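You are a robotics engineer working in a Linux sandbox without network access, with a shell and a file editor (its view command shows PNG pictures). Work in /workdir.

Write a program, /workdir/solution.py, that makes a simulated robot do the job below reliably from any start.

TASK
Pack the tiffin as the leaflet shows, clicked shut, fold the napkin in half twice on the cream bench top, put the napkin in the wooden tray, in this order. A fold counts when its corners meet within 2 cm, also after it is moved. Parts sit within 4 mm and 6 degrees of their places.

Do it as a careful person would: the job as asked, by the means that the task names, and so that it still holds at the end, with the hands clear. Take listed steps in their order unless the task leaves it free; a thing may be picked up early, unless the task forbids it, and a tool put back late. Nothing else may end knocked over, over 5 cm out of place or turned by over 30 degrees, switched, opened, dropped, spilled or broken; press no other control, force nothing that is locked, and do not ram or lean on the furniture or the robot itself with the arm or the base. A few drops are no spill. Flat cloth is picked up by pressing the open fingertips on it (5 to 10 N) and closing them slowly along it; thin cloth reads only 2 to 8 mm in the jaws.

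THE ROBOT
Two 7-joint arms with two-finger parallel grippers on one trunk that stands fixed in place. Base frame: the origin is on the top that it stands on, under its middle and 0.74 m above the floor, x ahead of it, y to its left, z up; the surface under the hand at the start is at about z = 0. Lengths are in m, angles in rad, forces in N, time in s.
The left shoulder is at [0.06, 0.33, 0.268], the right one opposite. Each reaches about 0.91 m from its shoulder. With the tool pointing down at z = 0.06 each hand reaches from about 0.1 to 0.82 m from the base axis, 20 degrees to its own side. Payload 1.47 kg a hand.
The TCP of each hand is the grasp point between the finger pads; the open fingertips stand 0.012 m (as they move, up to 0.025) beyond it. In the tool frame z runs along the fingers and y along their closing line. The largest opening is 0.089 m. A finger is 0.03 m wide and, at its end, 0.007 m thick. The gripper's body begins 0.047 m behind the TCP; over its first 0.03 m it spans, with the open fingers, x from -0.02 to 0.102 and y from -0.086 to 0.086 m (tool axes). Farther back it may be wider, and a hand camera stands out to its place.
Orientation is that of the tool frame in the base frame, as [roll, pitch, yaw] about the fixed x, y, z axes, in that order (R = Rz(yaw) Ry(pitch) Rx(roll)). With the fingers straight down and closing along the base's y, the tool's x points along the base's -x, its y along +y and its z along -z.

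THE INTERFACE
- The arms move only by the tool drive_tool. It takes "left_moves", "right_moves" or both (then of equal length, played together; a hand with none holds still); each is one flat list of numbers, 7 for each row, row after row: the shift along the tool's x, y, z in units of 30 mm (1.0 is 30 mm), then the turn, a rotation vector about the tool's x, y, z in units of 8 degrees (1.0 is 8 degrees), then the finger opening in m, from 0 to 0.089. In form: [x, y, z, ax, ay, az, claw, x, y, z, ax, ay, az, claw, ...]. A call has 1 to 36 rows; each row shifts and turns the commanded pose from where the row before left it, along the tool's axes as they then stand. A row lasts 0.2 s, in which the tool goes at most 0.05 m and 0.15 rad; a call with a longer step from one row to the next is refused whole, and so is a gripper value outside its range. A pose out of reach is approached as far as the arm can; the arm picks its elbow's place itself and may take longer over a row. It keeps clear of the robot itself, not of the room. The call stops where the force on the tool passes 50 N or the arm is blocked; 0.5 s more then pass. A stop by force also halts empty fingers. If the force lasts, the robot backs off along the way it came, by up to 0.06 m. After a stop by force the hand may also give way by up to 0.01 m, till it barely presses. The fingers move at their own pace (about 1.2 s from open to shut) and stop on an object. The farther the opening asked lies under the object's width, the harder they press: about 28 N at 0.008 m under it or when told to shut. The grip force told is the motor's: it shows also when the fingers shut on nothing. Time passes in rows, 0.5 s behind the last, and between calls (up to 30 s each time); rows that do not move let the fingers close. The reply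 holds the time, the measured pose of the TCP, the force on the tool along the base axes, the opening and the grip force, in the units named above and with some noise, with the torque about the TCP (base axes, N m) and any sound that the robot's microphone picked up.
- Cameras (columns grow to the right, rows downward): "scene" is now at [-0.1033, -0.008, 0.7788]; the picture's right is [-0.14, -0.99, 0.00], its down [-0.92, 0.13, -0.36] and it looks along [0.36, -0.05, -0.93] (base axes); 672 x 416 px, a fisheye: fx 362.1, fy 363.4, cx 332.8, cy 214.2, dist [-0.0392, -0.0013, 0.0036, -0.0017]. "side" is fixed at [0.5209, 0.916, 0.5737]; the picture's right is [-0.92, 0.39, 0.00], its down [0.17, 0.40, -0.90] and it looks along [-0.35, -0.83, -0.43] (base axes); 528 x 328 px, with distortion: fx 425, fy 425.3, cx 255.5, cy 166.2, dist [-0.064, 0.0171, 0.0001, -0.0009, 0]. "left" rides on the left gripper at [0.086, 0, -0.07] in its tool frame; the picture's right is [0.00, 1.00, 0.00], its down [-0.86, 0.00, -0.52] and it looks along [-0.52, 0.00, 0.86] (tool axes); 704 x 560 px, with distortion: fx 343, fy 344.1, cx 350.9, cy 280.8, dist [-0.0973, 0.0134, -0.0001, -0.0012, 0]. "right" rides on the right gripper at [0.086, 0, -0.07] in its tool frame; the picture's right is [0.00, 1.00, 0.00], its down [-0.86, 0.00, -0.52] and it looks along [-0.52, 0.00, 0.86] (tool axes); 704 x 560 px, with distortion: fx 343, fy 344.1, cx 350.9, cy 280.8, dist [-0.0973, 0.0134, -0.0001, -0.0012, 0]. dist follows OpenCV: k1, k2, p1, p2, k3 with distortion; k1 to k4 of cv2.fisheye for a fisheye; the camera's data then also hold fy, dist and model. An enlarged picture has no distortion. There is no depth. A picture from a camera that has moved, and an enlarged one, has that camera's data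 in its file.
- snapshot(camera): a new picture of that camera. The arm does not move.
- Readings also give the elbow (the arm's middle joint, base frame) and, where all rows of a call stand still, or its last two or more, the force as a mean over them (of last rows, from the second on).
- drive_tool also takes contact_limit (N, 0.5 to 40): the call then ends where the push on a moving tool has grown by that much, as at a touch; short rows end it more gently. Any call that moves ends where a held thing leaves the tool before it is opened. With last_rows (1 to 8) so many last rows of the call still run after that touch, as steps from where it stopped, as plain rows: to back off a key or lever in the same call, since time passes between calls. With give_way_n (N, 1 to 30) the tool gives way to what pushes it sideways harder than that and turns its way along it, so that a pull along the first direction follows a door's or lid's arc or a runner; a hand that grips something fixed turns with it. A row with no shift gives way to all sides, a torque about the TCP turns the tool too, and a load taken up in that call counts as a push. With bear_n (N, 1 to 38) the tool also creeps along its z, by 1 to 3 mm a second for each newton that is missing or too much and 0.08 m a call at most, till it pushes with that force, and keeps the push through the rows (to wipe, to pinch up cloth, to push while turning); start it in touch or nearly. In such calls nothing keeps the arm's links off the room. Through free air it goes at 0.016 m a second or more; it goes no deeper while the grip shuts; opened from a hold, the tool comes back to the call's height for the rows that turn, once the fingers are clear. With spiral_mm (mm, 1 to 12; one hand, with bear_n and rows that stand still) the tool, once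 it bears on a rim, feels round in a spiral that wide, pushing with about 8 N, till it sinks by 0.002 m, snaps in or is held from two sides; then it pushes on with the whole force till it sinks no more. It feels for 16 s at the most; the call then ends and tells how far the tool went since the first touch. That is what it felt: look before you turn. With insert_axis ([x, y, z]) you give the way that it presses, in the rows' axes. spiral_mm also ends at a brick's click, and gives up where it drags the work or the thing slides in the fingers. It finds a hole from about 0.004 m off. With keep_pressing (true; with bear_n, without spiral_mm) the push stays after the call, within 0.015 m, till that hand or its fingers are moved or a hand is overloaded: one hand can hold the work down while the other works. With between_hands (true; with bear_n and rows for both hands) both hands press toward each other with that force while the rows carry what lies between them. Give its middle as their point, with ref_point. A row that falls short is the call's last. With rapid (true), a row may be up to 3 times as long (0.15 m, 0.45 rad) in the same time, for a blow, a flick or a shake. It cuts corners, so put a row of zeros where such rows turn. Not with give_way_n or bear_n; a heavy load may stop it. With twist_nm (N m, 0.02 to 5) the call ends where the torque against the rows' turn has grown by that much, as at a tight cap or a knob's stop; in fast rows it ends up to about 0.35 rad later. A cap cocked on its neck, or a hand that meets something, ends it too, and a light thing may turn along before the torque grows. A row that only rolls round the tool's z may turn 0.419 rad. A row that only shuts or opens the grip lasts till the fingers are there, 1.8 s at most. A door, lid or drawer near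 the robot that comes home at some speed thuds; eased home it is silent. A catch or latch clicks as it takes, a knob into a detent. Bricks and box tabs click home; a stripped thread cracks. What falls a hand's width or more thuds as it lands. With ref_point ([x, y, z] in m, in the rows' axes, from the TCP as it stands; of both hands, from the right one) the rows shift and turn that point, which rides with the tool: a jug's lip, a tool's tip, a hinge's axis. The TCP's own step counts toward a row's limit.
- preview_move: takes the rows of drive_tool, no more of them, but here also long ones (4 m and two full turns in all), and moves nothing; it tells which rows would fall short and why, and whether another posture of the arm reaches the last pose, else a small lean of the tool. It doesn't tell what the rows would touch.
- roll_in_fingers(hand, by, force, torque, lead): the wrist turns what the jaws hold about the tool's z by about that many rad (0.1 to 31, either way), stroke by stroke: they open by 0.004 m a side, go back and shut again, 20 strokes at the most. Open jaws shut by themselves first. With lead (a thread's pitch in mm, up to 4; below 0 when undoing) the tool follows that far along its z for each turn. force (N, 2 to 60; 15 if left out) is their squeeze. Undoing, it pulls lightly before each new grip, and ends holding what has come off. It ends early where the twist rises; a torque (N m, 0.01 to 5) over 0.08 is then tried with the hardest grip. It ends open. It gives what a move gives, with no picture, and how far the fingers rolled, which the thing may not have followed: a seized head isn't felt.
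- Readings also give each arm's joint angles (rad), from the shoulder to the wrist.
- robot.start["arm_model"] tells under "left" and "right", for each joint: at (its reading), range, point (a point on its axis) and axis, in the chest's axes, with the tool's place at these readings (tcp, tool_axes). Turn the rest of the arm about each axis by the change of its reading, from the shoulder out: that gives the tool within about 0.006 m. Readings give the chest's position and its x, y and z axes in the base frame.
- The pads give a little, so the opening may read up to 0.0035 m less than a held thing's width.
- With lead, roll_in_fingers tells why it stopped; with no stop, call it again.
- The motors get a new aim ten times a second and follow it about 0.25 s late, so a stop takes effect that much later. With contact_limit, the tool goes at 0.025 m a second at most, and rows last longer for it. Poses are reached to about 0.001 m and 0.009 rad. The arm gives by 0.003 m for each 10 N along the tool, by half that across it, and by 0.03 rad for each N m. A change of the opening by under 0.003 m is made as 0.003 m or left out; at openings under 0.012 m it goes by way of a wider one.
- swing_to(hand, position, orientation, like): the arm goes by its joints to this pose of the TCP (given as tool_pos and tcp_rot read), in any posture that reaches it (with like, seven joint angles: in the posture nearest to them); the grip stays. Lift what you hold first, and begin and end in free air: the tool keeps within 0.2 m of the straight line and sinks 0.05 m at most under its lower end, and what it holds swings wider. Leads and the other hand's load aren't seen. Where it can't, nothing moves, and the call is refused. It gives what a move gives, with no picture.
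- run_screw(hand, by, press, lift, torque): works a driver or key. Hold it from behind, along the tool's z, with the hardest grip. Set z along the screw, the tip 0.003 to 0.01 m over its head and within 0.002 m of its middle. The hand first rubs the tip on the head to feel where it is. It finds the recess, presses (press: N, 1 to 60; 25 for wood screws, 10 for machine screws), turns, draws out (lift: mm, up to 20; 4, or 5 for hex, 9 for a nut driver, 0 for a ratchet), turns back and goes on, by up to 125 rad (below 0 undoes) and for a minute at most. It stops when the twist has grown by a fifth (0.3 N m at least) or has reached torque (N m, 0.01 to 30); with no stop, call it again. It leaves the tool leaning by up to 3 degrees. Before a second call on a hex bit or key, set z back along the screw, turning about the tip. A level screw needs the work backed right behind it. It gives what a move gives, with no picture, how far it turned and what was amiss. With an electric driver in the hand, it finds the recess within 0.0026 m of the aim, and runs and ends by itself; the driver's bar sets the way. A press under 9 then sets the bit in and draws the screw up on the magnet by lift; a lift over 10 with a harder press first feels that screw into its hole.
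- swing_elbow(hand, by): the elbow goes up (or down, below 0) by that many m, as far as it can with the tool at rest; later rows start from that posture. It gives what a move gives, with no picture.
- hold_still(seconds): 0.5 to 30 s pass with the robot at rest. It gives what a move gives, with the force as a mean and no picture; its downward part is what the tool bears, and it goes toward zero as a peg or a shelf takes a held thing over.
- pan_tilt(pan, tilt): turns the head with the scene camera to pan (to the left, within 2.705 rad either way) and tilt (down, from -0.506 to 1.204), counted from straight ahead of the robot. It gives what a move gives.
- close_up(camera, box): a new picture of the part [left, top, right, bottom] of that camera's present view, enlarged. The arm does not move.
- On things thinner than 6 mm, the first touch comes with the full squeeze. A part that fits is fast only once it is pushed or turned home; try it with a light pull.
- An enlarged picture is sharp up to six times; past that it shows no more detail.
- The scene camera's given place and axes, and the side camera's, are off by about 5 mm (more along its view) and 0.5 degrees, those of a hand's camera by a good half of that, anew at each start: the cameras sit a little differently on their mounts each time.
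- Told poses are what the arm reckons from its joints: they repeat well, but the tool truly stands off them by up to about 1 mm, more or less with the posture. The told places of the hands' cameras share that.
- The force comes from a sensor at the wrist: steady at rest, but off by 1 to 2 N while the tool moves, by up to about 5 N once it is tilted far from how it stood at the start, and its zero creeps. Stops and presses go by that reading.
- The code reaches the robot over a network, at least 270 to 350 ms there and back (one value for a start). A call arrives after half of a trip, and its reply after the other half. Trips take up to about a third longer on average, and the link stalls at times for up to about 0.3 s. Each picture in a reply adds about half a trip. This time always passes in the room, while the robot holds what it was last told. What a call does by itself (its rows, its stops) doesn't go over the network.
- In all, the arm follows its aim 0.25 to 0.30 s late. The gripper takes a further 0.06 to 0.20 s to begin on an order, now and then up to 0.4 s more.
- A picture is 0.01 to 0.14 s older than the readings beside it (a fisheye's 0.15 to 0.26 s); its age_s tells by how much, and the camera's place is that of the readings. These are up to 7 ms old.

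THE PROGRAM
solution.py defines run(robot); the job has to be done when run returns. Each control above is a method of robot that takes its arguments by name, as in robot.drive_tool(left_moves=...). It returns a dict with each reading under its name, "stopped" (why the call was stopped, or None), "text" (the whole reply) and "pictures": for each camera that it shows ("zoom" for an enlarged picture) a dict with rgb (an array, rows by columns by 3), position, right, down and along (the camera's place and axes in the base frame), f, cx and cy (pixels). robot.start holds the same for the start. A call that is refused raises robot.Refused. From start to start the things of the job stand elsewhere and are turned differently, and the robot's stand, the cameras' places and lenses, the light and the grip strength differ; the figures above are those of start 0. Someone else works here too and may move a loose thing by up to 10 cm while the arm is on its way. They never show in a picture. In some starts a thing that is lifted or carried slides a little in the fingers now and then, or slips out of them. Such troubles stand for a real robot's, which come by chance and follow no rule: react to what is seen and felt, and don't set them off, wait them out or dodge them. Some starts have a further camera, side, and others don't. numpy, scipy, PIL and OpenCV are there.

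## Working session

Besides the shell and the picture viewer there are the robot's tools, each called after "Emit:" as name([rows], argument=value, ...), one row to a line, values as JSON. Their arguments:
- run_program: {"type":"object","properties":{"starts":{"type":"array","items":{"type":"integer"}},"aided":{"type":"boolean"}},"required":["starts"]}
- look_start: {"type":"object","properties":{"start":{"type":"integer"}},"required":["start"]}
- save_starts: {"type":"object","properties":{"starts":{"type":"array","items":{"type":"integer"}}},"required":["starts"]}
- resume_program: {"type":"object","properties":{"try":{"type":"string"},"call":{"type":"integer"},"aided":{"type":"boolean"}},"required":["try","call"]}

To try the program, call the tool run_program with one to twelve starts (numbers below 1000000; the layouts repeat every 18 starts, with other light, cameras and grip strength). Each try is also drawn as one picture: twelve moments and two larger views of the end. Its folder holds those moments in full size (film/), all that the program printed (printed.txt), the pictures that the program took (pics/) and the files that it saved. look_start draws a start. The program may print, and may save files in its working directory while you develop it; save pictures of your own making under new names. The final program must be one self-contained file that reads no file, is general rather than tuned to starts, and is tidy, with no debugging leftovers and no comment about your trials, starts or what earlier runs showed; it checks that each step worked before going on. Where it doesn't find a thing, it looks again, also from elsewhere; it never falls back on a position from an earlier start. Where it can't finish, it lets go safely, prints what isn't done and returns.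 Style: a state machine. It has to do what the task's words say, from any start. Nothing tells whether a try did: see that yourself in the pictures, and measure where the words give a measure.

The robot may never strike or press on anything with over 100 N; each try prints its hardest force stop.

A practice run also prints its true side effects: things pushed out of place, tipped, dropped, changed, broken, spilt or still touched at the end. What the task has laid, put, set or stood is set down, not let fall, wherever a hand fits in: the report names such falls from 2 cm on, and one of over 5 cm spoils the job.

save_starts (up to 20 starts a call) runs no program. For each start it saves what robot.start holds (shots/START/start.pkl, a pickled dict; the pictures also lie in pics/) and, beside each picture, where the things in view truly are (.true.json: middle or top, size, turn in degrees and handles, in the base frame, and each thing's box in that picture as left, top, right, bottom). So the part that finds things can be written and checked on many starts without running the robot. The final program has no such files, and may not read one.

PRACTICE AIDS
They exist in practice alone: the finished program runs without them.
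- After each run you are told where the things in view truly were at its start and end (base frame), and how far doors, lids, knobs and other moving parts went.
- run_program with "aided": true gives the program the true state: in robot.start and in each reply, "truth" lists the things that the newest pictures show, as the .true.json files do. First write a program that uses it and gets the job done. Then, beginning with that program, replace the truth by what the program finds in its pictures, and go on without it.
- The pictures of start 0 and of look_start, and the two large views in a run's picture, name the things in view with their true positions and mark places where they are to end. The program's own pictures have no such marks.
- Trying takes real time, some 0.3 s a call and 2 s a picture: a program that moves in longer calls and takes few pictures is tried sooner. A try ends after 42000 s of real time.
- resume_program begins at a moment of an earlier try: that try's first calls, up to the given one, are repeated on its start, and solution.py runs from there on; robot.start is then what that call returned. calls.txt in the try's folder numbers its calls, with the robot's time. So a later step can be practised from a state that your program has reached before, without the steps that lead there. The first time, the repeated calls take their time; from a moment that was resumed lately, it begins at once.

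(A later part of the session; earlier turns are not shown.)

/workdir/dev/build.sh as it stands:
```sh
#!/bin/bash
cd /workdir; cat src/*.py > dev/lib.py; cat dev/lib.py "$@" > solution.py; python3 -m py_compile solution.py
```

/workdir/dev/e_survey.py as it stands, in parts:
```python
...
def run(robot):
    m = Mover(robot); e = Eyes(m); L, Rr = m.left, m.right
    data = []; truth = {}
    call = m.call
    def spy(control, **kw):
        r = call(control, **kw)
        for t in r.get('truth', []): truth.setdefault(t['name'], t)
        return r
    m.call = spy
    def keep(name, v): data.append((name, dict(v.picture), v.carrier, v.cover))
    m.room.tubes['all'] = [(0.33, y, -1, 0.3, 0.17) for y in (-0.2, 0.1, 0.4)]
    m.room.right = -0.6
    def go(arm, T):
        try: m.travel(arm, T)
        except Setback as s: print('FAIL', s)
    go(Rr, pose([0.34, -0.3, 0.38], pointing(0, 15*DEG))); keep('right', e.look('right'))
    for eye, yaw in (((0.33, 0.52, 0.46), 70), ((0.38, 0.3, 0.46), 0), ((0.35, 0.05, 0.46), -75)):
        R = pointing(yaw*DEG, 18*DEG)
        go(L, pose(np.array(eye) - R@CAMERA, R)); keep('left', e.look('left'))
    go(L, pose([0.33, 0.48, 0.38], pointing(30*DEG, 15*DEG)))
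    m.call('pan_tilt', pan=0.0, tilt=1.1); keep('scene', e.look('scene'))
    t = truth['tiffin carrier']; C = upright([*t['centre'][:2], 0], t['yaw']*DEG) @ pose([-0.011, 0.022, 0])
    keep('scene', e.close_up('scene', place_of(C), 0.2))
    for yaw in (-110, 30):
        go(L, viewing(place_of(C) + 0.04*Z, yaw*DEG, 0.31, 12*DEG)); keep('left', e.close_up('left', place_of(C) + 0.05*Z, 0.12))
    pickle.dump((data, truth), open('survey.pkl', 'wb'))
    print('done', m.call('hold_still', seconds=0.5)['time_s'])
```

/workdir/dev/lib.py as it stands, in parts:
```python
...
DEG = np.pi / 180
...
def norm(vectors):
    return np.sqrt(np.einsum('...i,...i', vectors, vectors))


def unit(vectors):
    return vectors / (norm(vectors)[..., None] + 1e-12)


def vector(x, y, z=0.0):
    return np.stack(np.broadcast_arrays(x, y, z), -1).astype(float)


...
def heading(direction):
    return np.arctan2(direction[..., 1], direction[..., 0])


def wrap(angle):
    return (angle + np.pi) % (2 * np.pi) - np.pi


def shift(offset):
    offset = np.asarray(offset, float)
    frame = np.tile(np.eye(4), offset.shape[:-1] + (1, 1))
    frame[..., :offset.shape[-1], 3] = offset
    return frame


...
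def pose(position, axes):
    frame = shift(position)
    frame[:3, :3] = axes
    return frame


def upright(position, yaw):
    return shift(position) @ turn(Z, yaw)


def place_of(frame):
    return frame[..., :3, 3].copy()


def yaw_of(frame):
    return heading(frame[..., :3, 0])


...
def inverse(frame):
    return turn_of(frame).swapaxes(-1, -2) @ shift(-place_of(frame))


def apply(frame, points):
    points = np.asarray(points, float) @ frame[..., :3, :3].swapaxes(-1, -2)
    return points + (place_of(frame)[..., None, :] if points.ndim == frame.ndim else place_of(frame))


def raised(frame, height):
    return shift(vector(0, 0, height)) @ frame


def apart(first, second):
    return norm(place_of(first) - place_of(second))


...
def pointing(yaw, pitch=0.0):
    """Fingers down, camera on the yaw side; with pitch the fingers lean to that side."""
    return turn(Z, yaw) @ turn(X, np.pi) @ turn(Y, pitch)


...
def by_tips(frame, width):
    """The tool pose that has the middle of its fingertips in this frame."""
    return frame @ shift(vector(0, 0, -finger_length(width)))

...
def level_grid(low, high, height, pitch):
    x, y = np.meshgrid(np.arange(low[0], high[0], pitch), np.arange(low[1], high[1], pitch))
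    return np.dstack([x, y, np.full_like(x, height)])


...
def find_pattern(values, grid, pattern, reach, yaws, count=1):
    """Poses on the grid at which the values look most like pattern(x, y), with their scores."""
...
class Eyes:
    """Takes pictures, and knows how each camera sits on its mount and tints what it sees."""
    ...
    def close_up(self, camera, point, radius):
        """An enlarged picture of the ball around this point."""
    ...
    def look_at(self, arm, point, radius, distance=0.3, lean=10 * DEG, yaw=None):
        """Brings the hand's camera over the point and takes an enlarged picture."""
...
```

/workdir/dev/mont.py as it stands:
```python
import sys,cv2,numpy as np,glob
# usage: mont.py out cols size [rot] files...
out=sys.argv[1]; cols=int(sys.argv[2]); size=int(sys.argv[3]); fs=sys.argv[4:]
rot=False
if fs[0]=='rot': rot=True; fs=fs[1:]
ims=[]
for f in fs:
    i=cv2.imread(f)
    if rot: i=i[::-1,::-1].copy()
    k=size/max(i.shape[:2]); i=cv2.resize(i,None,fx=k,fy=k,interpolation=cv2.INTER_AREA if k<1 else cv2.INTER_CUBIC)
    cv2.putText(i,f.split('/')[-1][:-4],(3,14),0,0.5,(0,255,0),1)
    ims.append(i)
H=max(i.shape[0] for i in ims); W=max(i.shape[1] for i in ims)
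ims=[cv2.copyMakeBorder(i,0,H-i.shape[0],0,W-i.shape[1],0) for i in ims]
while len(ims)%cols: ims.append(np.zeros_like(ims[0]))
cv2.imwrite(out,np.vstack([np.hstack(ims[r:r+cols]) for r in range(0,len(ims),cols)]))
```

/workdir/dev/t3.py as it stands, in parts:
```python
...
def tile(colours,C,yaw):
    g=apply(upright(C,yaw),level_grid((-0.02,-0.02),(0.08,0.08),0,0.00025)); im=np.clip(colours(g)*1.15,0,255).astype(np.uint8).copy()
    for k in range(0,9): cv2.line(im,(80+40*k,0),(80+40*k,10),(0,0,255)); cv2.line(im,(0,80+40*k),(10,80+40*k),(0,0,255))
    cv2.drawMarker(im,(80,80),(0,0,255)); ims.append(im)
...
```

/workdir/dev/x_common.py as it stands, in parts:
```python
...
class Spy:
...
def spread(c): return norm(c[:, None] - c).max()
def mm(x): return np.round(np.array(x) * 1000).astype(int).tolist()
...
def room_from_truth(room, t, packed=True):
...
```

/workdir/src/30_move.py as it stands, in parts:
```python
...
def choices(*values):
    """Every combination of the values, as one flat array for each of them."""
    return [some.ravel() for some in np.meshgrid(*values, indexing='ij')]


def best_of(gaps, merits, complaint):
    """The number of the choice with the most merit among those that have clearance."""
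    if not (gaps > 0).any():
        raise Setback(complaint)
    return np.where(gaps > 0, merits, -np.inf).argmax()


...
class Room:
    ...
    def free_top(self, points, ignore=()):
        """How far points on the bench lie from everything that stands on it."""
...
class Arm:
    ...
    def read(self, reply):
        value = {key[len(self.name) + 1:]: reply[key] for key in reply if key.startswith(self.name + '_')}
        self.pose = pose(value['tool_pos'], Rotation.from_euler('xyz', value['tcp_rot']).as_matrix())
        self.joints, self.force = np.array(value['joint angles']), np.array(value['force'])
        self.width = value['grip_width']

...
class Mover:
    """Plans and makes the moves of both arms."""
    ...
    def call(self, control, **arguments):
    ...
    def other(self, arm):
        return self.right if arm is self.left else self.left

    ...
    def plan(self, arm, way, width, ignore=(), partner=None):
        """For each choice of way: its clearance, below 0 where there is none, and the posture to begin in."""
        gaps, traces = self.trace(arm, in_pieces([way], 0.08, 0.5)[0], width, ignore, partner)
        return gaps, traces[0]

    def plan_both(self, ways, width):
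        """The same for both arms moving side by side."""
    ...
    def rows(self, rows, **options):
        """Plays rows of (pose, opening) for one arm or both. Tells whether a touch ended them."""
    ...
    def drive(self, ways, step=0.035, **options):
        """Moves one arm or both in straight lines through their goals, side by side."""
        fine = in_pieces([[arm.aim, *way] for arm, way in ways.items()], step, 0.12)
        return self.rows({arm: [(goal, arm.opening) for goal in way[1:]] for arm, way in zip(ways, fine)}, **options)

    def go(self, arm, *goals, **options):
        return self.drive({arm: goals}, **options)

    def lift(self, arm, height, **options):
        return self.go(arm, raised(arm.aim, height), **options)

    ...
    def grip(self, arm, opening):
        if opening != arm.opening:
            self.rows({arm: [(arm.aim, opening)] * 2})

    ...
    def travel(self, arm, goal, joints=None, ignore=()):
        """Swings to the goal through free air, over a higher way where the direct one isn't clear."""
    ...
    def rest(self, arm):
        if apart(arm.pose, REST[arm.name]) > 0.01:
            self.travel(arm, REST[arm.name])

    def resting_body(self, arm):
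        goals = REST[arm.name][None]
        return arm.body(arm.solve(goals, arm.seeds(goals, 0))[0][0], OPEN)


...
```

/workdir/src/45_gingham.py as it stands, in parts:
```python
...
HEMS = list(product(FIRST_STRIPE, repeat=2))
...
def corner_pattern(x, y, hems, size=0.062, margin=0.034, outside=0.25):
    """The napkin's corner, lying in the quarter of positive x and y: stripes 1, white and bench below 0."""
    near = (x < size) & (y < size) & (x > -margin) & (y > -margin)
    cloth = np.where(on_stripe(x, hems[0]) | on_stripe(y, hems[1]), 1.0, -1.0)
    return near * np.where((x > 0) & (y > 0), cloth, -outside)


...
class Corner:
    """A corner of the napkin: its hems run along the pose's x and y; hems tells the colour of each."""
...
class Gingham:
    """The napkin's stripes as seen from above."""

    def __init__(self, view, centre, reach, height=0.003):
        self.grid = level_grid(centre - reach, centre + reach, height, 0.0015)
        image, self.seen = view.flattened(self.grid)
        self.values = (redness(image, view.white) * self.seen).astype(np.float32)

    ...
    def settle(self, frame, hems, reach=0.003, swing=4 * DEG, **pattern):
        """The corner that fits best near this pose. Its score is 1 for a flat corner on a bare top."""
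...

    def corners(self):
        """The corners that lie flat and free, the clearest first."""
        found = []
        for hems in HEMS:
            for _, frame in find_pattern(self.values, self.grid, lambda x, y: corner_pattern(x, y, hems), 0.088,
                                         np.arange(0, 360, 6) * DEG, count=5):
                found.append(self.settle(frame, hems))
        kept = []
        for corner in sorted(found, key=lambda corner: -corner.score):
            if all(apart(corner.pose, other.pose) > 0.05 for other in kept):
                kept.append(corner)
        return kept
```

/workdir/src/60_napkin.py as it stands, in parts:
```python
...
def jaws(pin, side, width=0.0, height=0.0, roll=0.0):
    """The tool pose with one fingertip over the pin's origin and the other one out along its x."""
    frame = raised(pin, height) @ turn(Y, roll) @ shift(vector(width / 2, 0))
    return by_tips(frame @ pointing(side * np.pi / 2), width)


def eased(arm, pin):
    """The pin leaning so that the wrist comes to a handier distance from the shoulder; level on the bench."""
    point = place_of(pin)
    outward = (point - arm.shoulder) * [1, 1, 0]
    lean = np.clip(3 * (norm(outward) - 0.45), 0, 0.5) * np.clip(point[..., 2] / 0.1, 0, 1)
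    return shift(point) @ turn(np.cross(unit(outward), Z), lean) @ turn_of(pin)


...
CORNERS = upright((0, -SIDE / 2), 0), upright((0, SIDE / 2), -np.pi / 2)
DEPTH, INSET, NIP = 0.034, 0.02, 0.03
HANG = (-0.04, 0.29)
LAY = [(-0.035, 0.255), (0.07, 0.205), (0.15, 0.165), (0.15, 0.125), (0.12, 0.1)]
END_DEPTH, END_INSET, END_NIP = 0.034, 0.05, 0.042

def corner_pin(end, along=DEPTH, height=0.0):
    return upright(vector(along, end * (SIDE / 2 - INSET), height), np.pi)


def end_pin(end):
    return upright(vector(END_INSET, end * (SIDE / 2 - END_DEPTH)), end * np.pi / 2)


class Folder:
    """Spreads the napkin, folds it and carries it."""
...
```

```bash
cd /workdir; cat >> src/60_napkin.py <<'E'

    def pinch(self, arm, pin, side, width, force=7, roll=0.0):
        """Gathers the cloth from above the pin and tells how thick it reads."""
        self.mover.grip(arm, width)
        self.mover.go(arm, jaws(pin, side, width, 0.03, roll), jaws(pin, side, width, 0.006, roll), step=0.015)
        widths = [width] * 4 + list(np.linspace(width, 0.012, int(width / 0.0055))[1:]) + [0.0, 0.0]
        self.mover.rows({arm: [(jaws(pin, side, each, 0.006, roll), each) for each in widths]}, bear_n=force)
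        self.mover.rows({arm: [(jaws(pin, side, 0, 0.006, roll), 0.0)] * 3})
        return arm.width

    def smooth_out(self, holds, force=4):
        """Opens the fingers on the cloth, so that one holds it and the other strokes its hem flat."""
        self.mover.drive({arm: [jaws(*hold, 0, 0.005)] for arm, hold in holds.items()}, step=0.01)
        widths = [0, 0, 0, 0.012, 0.018, 0.024, 0.03, 0.036, 0.042, 0.042]
        self.mover.rows({arm: [(jaws(*hold, width, 0.005), width) for width in widths]
                         for arm, hold in holds.items()}, bear_n=force)
        self.mover.drive({arm: [jaws(*hold, arm.opening, 0.08)] for arm, hold in holds.items()}, step=0.02)

    def sharpen(self, camera, frame, kinds=HEMS, reach=0.03):
        """The flat corner near this pose, from an enlarged picture."""
        middle = apply(frame, (0.015, 0.015, 0))
        gingham = Gingham(self.eyes.close_up(camera, middle, 0.07 + reach), middle, 0.08 + reach)
        return gingham.corner_near(frame, kinds, reach)

    def inspect(self):
        """Looks down on the napkin. Gives the points that it covers and its flat corners."""
        self.mover.rest(self.mover.left)
        gingham = Gingham(self.eyes.look_at(self.mover.right, self.middle, 0.25, 0.36), self.middle, 0.25)
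        cloth = gingham.cloth()
        self.middle = cloth.mean(0)
        corners = [self.sharpen('right', corner.pose) for corner in gingham.corners() if corner.score > 0.52]
        return cloth, [corner for corner in corners if corner.score > 0.55]

    def pickups(self, pair, offsets, sides):
        """For both arms, the way down to their corners of the pair and up again."""
        pins = [shift(offsets) @ corner.pose @ inverse(place) @ corner_pin(end)
                for corner, place, end in zip(pair, CORNERS, (-1, 1))]
        return pins, [[jaws(eased(arm, raised(pin, height)), side, NIP) for height in (0.1, 0, 0.15)]
                      for arm, pin, side in zip(self.mover.arms, pins, sides)]

    def make_room(self, cloth, pair):
        """Drags the napkin off the carrier, to where both hands can get at its corners."""
        mover, middle = self.mover, cloth.mean(0)
        offsets = vector(*choices(np.arange(-0.16, 0.05, 0.02), np.arange(-0.14, 0.09, 0.02)))
        points = cloth[::len(cloth) // 300] + offsets[:, None]
        gaps = np.max([mover.plan_both(self.pickups(pair, offsets, sides)[1], NIP)[0] for sides in SIDES], axis=0)
        merits = (np.minimum(gaps, 0.03) + np.minimum(self.room.free_top(points, ['tray']).min(1), 0.02)
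                  + np.minimum(self.room.free_top(offsets[:, None] + [place_of(c.pose) for c in pair]).min(1), 0.04)
                  - 0.1 * (self.room.free_top(points) < 0).mean(1) - 0.04 * norm(offsets))
        offset = offsets[best_of(gaps, merits, 'there is no room for the napkin')]
        first = -0.04 * unit((self.room.tubes['carrier'][0][:3] - middle) * [1, 1, 0])
        axes = pointing(heading(offset) + np.arange(4) * np.pi / 2)
        way = [by_tips(shift(middle * [1, 1, 0] + step) @ axes, 0.07)
               for step in (0.1 * Z, 0 * Z, first + 0.02 * Z, offset + 0.02 * Z)]
        arm = mover.right
        gaps, postures = mover.plan(arm, way, 0.07, ['tray'])
        best = best_of(gaps, np.minimum(gaps, 0.01) + [0, 0.02, 0, 0.02], 'the napkin is out of reach')
        mover.travel(arm, way[0][best], postures[best])
        mover.grip(arm, 0.07)
        mover.go(arm, raised(way[1][best], 0.008), step=0.015)
        mover.rows({arm: [(arm.aim, width) for width in (0.07, 0.07, 0.06, 0.05, 0.04, 0.03, 0.02, 0, 0)]}, bear_n=7)
        mover.go(arm, raised(way[1][best], 0.025), way[2][best], way[3][best], step=0.015)
        mover.grip(arm, 0.05)
        mover.lift(arm, 0.1)
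        self.middle = middle + offset
        return offset

    def plan_first_fold(self, pair):
        """The place for the fold, the side for each hand's camera and the postures to begin in."""
        across = heading(place_of(pair[1].pose) - place_of(pair[0].pose)) - np.pi / 2
        sites, room = self.sites(np.arange(-170, 10, 10) * DEG)
        merits = (np.minimum(room, 0.035) - 0.04 * norm(apply(sites, 0.075 * X) - self.middle)
                  - 0.005 * wrap(yaw_of(sites) - across) ** 2)
        sites, merits = sites[np.argsort(-merits)[:250]], np.sort(merits)[::-1][:250]
        plans = []
        for sides in SIDES:
            ways = [way + [jaws(eased(arm, sites @ corner_pin(end, *point)), side) for point in (HANG, *LAY[2:4], (DEPTH,))]
                    for arm, way, end, side in zip(self.mover.arms, self.pickups(pair, 0 * X, sides)[1], (-1, 1), sides)]
            plans.append(self.mover.plan_both(ways, NIP))
        gaps, postures = map(np.concatenate, zip(*plans))
        best = best_of(gaps, np.tile(merits, len(SIDES)) + np.minimum(gaps, 0.02), 'there is no room for the fold')
        return sites[best % len(sites)], SIDES[best // len(sites)], postures[best]

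    def first_fold(self, pair):
        """Hangs the napkin from two corners, lays half of it on the bench and brings the rest back over it."""
        mover = self.mover
        site, sides, postures = self.plan_first_fold(pair)
        hands = list(zip(mover.arms, (-1, 1), sides))
        for i in (1, 0):
            arm, end, side = hands[i]
            mover.grip(arm, NIP)
            mover.travel(arm, self.pickups(pair, 0 * X, sides)[1][i][0], postures[i])
            pair[i] = self.sharpen(arm.name, pair[i].pose, [pair[i].hems], 0.015)
            thickness = self.pinch(arm, self.pickups(pair, 0 * X, sides)[0][i], side, NIP)
            self.note('corner', arm.name, round(pair[i].score, 2), thickness)

        def carried(sheet, points):
            return {arm: [jaws(eased(arm, sheet @ corner_pin(end, *point)), side) for point in points]
                    for arm, end, side in hands}

        lifts = self.pickups(pair, 0 * X, sides)[1]
        mover.drive({arm: [lift[-1], *way] for lift, (arm, way) in zip(lifts, carried(site, [HANG]).items())}, step=0.03)
        mover.call('hold_still', seconds=1.0)
        self.note('hang')
        mover.drive(carried(site, LAY), step=0.015)
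        self.note('laid')
        under = [self.sharpen(arm.name, site @ place, reach=0.04) for arm, place in zip(mover.arms, CORNERS)]
        self.note('under', [(k.hems, round(k.score, 2), np.round(place_of(k.pose), 3), round(yaw_of(inverse(site @ p) @ k.pose) / DEG)) for k, p in zip(under, CORNERS)])
        a, b = (place_of(corner.pose) * [1, 1, 0] for corner in under)
        self.sheet = upright((a + b) / 2, heading(b - a) - np.pi / 2)
        mover.drive(carried(self.sheet, [(0.07, 0.065), (0.045, 0.03), (DEPTH, 0.012)]), step=0.015)
        self.smooth_out({arm: (self.sheet @ corner_pin(end), side) for arm, end, side in hands})

    def second_fold(self):
        """Pinches both layers at one end and lays them on the other end."""
        mover = self.mover
        ends, sides = choices((1, -1), (1, -1))
        pins, landings = self.sheet @ end_pin(ends), self.sheet @ end_pin(-ends)
        way = [jaws(pins, sides, END_NIP, 0.1), jaws(pins, sides, END_NIP), jaws(landings, -sides, 0, 0.1),
               jaws(landings, -sides, END_NIP)]
        plans = [mover.plan(arm, way, END_NIP, partner=mover.resting_body(mover.other(arm))) for arm in mover.arms]
        gaps, postures = map(np.concatenate, zip(*plans))
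        best = best_of(gaps, np.minimum(gaps, 0.02) + np.repeat([0, 0.01], 4), 'there is no room for the second fold')
        arm, pin, landing, side = mover.arms[best // 4], pins[best % 4], landings[best % 4], sides[best % 4]
        mover.rest(mover.other(arm))
        mover.travel(arm, way[0][best % 4], postures[best])
        self.note('end', arm.name, ends[best % 4], side, self.pinch(arm, pin, side, END_NIP, 8))
        radius, angles = apart(pin, landing) / 2, np.linspace(0, np.pi, 11)[1:]
        arc = pin @ shift(vector(radius * (np.cos(angles) - 1), 0, 0.008 + 0.85 * radius * np.sin(angles)))
        mover.go(arm, *jaws(arc, side), step=0.015)
        self.note('over')
        self.smooth_out({arm: (landing, -side)})
        self.stack = landing, ends[best % 4]
E
python3 - <<'E'
p='/workdir/src/60_napkin.py'; s=open(p).read()
s=s.replace("END_DEPTH, END_INSET, END_NIP =","SIDES = (-1, -1), (1, 1), (1, -1)\nEND_DEPTH, END_INSET, END_NIP =")
open(p,'w').write(s)
p='/workdir/src/45_gingham.py'; s=open(p).read()
s=s.replace('''    def corners(self):
        """The corners that lie flat and free, the clearest first."""
        found = []
        for hems in HEMS:
            for _, frame in find_pattern(self.values, self.grid, lambda x, y: corner_pattern(x, y, hems), 0.088,
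                                         np.arange(0, 360, 6) * DEG, count=5):
                found.append(self.settle(frame, hems))
        kept = []
        for corner in sorted(found, key=lambda corner: -corner.score):
''','''    def search(self, kinds, yaws):
        found = [self.settle(frame, hems) for hems in kinds
                 for _, frame in find_pattern(self.values, self.grid, lambda x, y: corner_pattern(x, y, hems), 0.088,
                                              yaws, count=5)]
        return sorted(found, key=lambda corner: -corner.score)

    def corner_near(self, frame, kinds, reach):
        found = self.search(kinds, yaw_of(frame) + np.arange(-24, 25, 6) * DEG)
        return next((corner for corner in found if apart(corner.pose, frame) < 1.4 * reach), Corner(frame, kinds[0], 0))

    def corners(self):
        """The corners that lie flat and free, the clearest first."""
        kept = []
        for corner in self.search(HEMS, np.arange(0, 360, 6) * DEG):
''')
s=s.replace("self.grid = level_grid(centre - reach, centre + reach, height, 0.0015)","self.grid = level_grid(centre - reach, centre + reach, height, 0.0015)").replace("height=0.003):","height=0.002):")
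open(p,'w').write(s)
p='/workdir/src/60_napkin.py'; s=open(p).read()
s=s.replace("pins = [shift(offsets) @ corner.pose @","pins = [shift(offsets) @ raised(corner.pose, -corner.pose[2, 3]) @")
open(p,'w').write(s)
E
cat > dev/e_fold.py <<'E'
def setup(robot):
    m = Mover(robot); s = Spy(m, robot); e = Eyes(m); f = Folder(m, e)
    room_from_truth(m.room, s.t)
    def note(*a):
        c = s.corners() if a[0] in ('hang', 'laid', 'over', 'done', 'done2') else None
        print(round(s.time), *a, '' if c is None else mm(c), *(['F', m.left.force, m.right.force, 'j3', m.left.joints[2], m.right.joints[2]] if a[0] == 'hang' else []))
        return c
    f.note = note
    return m, s, e, f
def order(cs):
    cs = cs[:2]; return cs if cs[0].hems == ('white', 'white') else cs[::-1]
def run(robot):
    m, s, e, f = setup(robot)
    f.middle = np.array(s.t['napkin']['centre']) * [1, 1, 0]
    cloth, cs = f.inspect(); print([(k.hems, round(k.score, 2)) for k in cs])
    print('drag', f.make_room(cloth, order(cs)))
    cloth, cs = f.inspect(); K = np.array(s.t['napkin']['own_corners']); print([(k.hems, round(k.score, 2), mm(norm(K - place_of(k.pose)).min())) for k in cs])
    f.first_fold(order(cs))
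    c = f.note('done'); print('gaps', mm(apply(inverse(f.sheet), c)))
    m.rest(m.left); e.look_at(m.right, apply(f.sheet, 0.075 * X), 0.19)
    f.second_fold()
    c = f.note('done2'); print('gaps', mm(apply(inverse(f.sheet), c)), mm(spread(c)))
    m.rest(m.left); e.look_at(m.right, apply(f.stack[0], -0.04 * X), 0.14)
E
dev/build.sh dev/x_common.py dev/e_fold.py
```

```text
(no output)
```

Emit:
run_program(starts=[0,1,5], aided=true)

```text
start 0: the program crashed; ended at 14 s after 7 calls; force stops 0; side effects: none; picture: runs/018_start0/film.png
truly, at the start (base frame, m): tiffin carrier middle [0.337, -0.1, 0.077], turned -47.0 degrees; yellow tin middle [0.459, 0.267, 0.029], turned -85.0 degrees; green tin middle [0.467, 0.115, 0.029], turned -90.0 degrees; red tin middle [0.35, 0.235, 0.029], turned -90.0 degrees; pickle pot middle [0.26, 0.272, 0.022], turned -90.0 degrees; steel cover middle [0.35, 0.115, 0.022], turned -90.0 degrees; tiffin spoon middle [0.209, 0.27, 0.066], turned -90.0 degrees; salt pot middle [0.26, 0.208, 0.027], turned -90.0 degrees; pickle lid middle [0.26, 0.145, 0.016], turned 90.0 degrees; carrying handle middle [0.113, 0.155, 0.007], turned -118.0 degrees; salt lid middle [0.26, 0.077, 0.016], turned 90.0 degrees; napkin middle [0.356, -0.279, 0.014], its own corners [[0.338, -0.331, 0.001], [0.257, -0.278, 0.03], [0.316, -0.133, 0.001], [0.498, -0.3, 0.0]], 40% lying open; cream bench top top [0.332, -0.175, 0.0], turned 90.0 degrees; napkin tray top [0.311, -0.555, 0.005], turned -101.0 degrees; leaflet middle [0.589, -0.278, 0.133], turned -95.0 degrees; yellow chopping board middle [0.352, 0.175, 0.023], turned -90.0 degrees
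truly, at the end (base frame, m): tiffin carrier middle [0.337, -0.1, 0.077], turned -47.0 degrees; yellow tin middle [0.459, 0.267, 0.029], turned -85.0 degrees; green tin middle [0.467, 0.115, 0.029], turned -90.0 degrees; red tin middle [0.35, 0.235, 0.029], turned -90.0 degrees; pickle pot middle [0.26, 0.272, 0.022], turned -90.0 degrees; steel cover middle [0.35, 0.115, 0.022], turned -90.0 degrees; tiffin spoon middle [0.209, 0.27, 0.066], turned -90.0 degrees; salt pot middle [0.26, 0.208, 0.027], turned -90.0 degrees; pickle lid middle [0.26, 0.145, 0.016], turned 90.0 degrees; carrying handle middle [0.113, 0.155, 0.007], turned -118.0 degrees; salt lid middle [0.26, 0.077, 0.016], turned 90.0 degrees; napkin middle [0.356, -0.279, 0.014], its own corners [[0.338, -0.331, 0.001], [0.257, -0.278, 0.03], [0.316, -0.133, 0.001], [0.498, -0.3, 0.0]], 40% lying open; cream bench top top [0.332, -0.175, 0.0], turned 90.0 degrees; napkin tray top [0.311, -0.555, 0.005], turned -101.0 degrees; leaflet middle [0.589, -0.278, 0.133], turned -95.0 degrees; wooden tray middle [0.311, -0.555, 0.011], turned -101.0 degrees
[(('white', 'white'), np.float64(0.87)), (('white', 'white'), np.float64(0.74)), (('red', 'white'), np.float64(0.55)), (('white', 'red'), np.float64(0.56))]
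Traceback (most recent call last):
  File "solution.py", line 1158, in run
    print('drag', f.make_room(cloth, order(cs)))
                  ~~~~~~~~~~~^^^^^^^^^^^^^^^^^^
  File "solution.py", line 1026, in make_room
    best = best_of(gaps, np.minimum(gaps, 0.01) + [0, 0.02, 0, 0.02], 'the napkin is out of reach')
  File "solution.py", line 482, in best_of
    raise Setback(complaint)
<run_path>.Setback: the napkin is out of reach

start 1: the program crashed; ended at 47 s after 17 calls; force stops 0; side effects: none; picture: runs/018_start1/film.png
truly, at the start (base frame, m): tiffin carrier middle [0.271, 0.029, 0.077], turned -91.0 degrees; yellow tin middle [0.462, 0.327, 0.029], turned -92.0 degrees; green tin middle [0.457, 0.207, 0.029], turned -92.0 degrees; red tin middle [0.345, 0.332, 0.029], turned -92.0 degrees; pickle pot middle [0.257, 0.372, 0.022], turned -92.0 degrees; steel cover middle [0.336, 0.185, 0.022], turned 90.0 degrees; tiffin spoon middle [0.206, 0.372, 0.066], turned -92.0 degrees; salt pot middle [0.254, 0.308, 0.027], turned -92.0 degrees; pickle lid middle [0.251, 0.245, 0.016], turned 88.0 degrees; carrying handle middle [0.156, 0.197, 0.014], turned 128.0 degrees; salt lid middle [0.249, 0.177, 0.016], turned 88.0 degrees; napkin middle [0.356, -0.18, 0.014], its own corners [[0.338, -0.231, 0.001], [0.256, -0.178, 0.03], [0.315, -0.033, 0.001], [0.505, -0.216, 0.003]], 41% lying open; cream bench top top [0.332, -0.075, 0.0], turned 90.0 degrees; napkin tray top [0.317, -0.454, 0.005], turned -84.0 degrees; leaflet middle [0.603, -0.175, 0.133], turned -87.0 degrees; yellow chopping board middle [0.345, 0.272, 0.023], turned -92.0 degrees
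truly, at the end (base frame, m): tiffin carrier middle [0.271, 0.029, 0.077], turned -91.0 degrees; yellow tin middle [0.462, 0.327, 0.029], turned -92.0 degrees; green tin middle [0.457, 0.207, 0.029], turned -92.0 degrees; red tin middle [0.345, 0.332, 0.029], turned -92.0 degrees; pickle pot middle [0.257, 0.372, 0.022], turned -92.0 degrees; steel cover middle [0.336, 0.185, 0.022], turned 90.0 degrees; tiffin spoon middle [0.206, 0.372, 0.066], turned -92.0 degrees; salt pot middle [0.254, 0.308, 0.027], turned -92.0 degrees; pickle lid middle [0.251, 0.245, 0.016], turned 88.0 degrees; carrying handle middle [0.156, 0.197, 0.014], turned 128.0 degrees; salt lid middle [0.249, 0.177, 0.016], turned 88.0 degrees; napkin middle [0.262, -0.202, 0.012], its own corners [[0.261, -0.238, 0.001], [0.162, -0.178, 0.001], [0.211, -0.054, 0.001], [0.384, -0.208, 0.003]], 36% lying open; cream bench top top [0.332, -0.075, 0.0], turned 90.0 degrees; napkin tray top [0.317, -0.454, 0.005], turned -84.0 degrees; leaflet middle [0.603, -0.175, 0.133], turned -87.0 degrees; wooden tray middle [0.317, -0.454, 0.011], turned -84.0 degrees
[(('red', 'white'), np.float64(0.8)), (('white', 'white'), np.float64(0.79)), (('white', 'red'), np.float64(0.56))]
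drag [-0.12 -0.02  0.  ]
[(('red', 'white'), np.float64(0.85), 2), (('white', 'red'), np.float64(0.68), 5)]
Traceback (most recent call last):
  File "solution.py", line 1160, in run
    f.first_fold(order(cs))
    ~~~~~~~~~~~~^^^^^^^^^^^
  File "solution.py", line 1056, in first_fold
    site, sides, postures = self.plan_first_fold(pair)
                            ~~~~~~~~~~~~~~~~~~~~^^^^^^
  File "solution.py", line 1050, in plan_first_fold
    best = best_of(gaps, np.tile(merits, len(SIDES)) + np.minimum(gaps, 0.02), 'there is no room for the fold')
  File "solution.py", line 482, in best_of
    raise Setback(complaint)
<run_path>.Setback: there is no room for the fold

start 5: the program crashed; ended at 46 s after 17 calls; force stops 0; side effects: none; picture: runs/018_start5/film.png
truly, at the start (base frame, m): tiffin carrier middle [0.271, 0.188, 0.077], turned -104.0 degrees; yellow tin middle [0.459, 0.515, 0.029], turned -94.0 degrees; green tin middle [0.451, 0.395, 0.029], turned -94.0 degrees; red tin middle [0.343, 0.523, 0.029], turned -94.0 degrees; pickle pot middle [0.255, 0.566, 0.022], turned -94.0 degrees; steel cover middle [0.334, 0.403, 0.022], turned -94.0 degrees; tiffin spoon middle [0.204, 0.568, 0.066], turned -94.0 degrees; salt pot middle [0.251, 0.502, 0.027], turned -94.0 degrees; pickle lid middle [0.246, 0.44, 0.016], turned 86.0 degrees; carrying handle middle [0.153, 0.507, 0.014], turned 143.0 degrees; salt lid middle [0.242, 0.372, 0.016], turned 86.0 degrees; napkin middle [0.356, 0.021, 0.014], its own corners [[0.338, -0.031, 0.001], [0.256, 0.022, 0.03], [0.314, 0.165, 0.01], [0.506, -0.016, 0.003]], 42% lying open; cream bench top top [0.332, 0.125, 0.0], turned 90.0 degrees; napkin tray top [0.326, -0.224,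 0.005], turned -88.0 degrees; leaflet middle [0.615, 0.078, 0.133], turned -91.0 degrees; red tape gun middle [0.241, 0.939, 0.029], turned 10.0 degrees
truly, at the end (base frame, m): tiffin carrier middle [0.271, 0.188, 0.077], turned -104.0 degrees; yellow tin middle [0.459, 0.515, 0.029], turned -94.0 degrees; green tin middle [0.451, 0.395, 0.029], turned -94.0 degrees; red tin middle [0.343, 0.523, 0.029], turned -94.0 degrees; pickle pot middle [0.255, 0.566, 0.022], turned -94.0 degrees; steel cover middle [0.334, 0.403, 0.022], turned -94.0 degrees; tiffin spoon middle [0.204, 0.568, 0.066], turned -94.0 degrees; salt pot middle [0.251, 0.502, 0.027], turned -94.0 degrees; pickle lid middle [0.246, 0.44, 0.016], turned 86.0 degrees; carrying handle middle [0.153, 0.507, 0.014], turned 143.0 degrees; salt lid middle [0.242, 0.372, 0.016], turned 86.0 degrees; napkin middle [0.218, -0.02, 0.012], its own corners [[0.219, -0.039, 0.001], [0.128, -0.067, 0.021], [0.211, 0.134, 0.001], [0.349, -0.001, 0.003]], 35% lying open; cream bench top top [0.332, 0.125, 0.0], turned 90.0 degrees; napkin tray top [0.326, -0.224, 0.005], turned -88.0 degrees; wooden tray middle [0.326, -0.224, 0.011], turned -88.0 degrees; yellow chopping board middle [0.34, 0.463, 0.023], turned -94.0 degrees
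[(('white', 'white'), np.float64(0.88)), (('red', 'white'), np.float64(0.7)), (('red', 'white'), np.float64(0.57))]
drag [-0.16 -0.04  0.  ]
[(('red', 'white'), np.float64(0.85), 2), (('red', 'red'), np.float64(0.57), 81)]
Traceback (most recent call last):
  File "solution.py", line 1160, in run
    f.first_fold(order(cs))
    ~~~~~~~~~~~~^^^^^^^^^^^
  File "solution.py", line 1056, in first_fold
    site, sides, postures = self.plan_first_fold(pair)
                            ~~~~~~~~~~~~~~~~~~~~^^^^^^
  File "solution.py", line 1050, in plan_first_fold
    best = best_of(gaps, np.tile(merits, len(SIDES)) + np.minimum(gaps, 0.02), 'there is no room for the fold')
  File "solution.py", line 482, in best_of
    raise Setback(complaint)
<run_path>.Setback: there is no room for the fold
```

```bash
cd /workdir; ls runs/018_start1/pics/*.png runs/018_start0/pics/*.png | xargs -n1 basename | tr '\n' ' '; python3 dev/mont.py v/a.png 3 480 $(ls runs/018_start0/pics/*zoom*.png | head -1) $(ls runs/018_start1/pics/*zoom*.png | sed -n '5p')  $(ls runs/018_start5/pics/*zoom*.png | sed -n '6p')
```

```text
000_left.png 000_right.png 000_scene.png 000_side.png 004_zoom.png 005_zoom.png 006_zoom.png 007_zoom.png 009_zoom.png 000_left.png 000_right.png 000_scene.png 000_side.png 004_zoom.png 005_zoom.png 006_zoom.png 007_zoom.png 020_zoom.png 021_zoom.png 023_zoom.png 
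```

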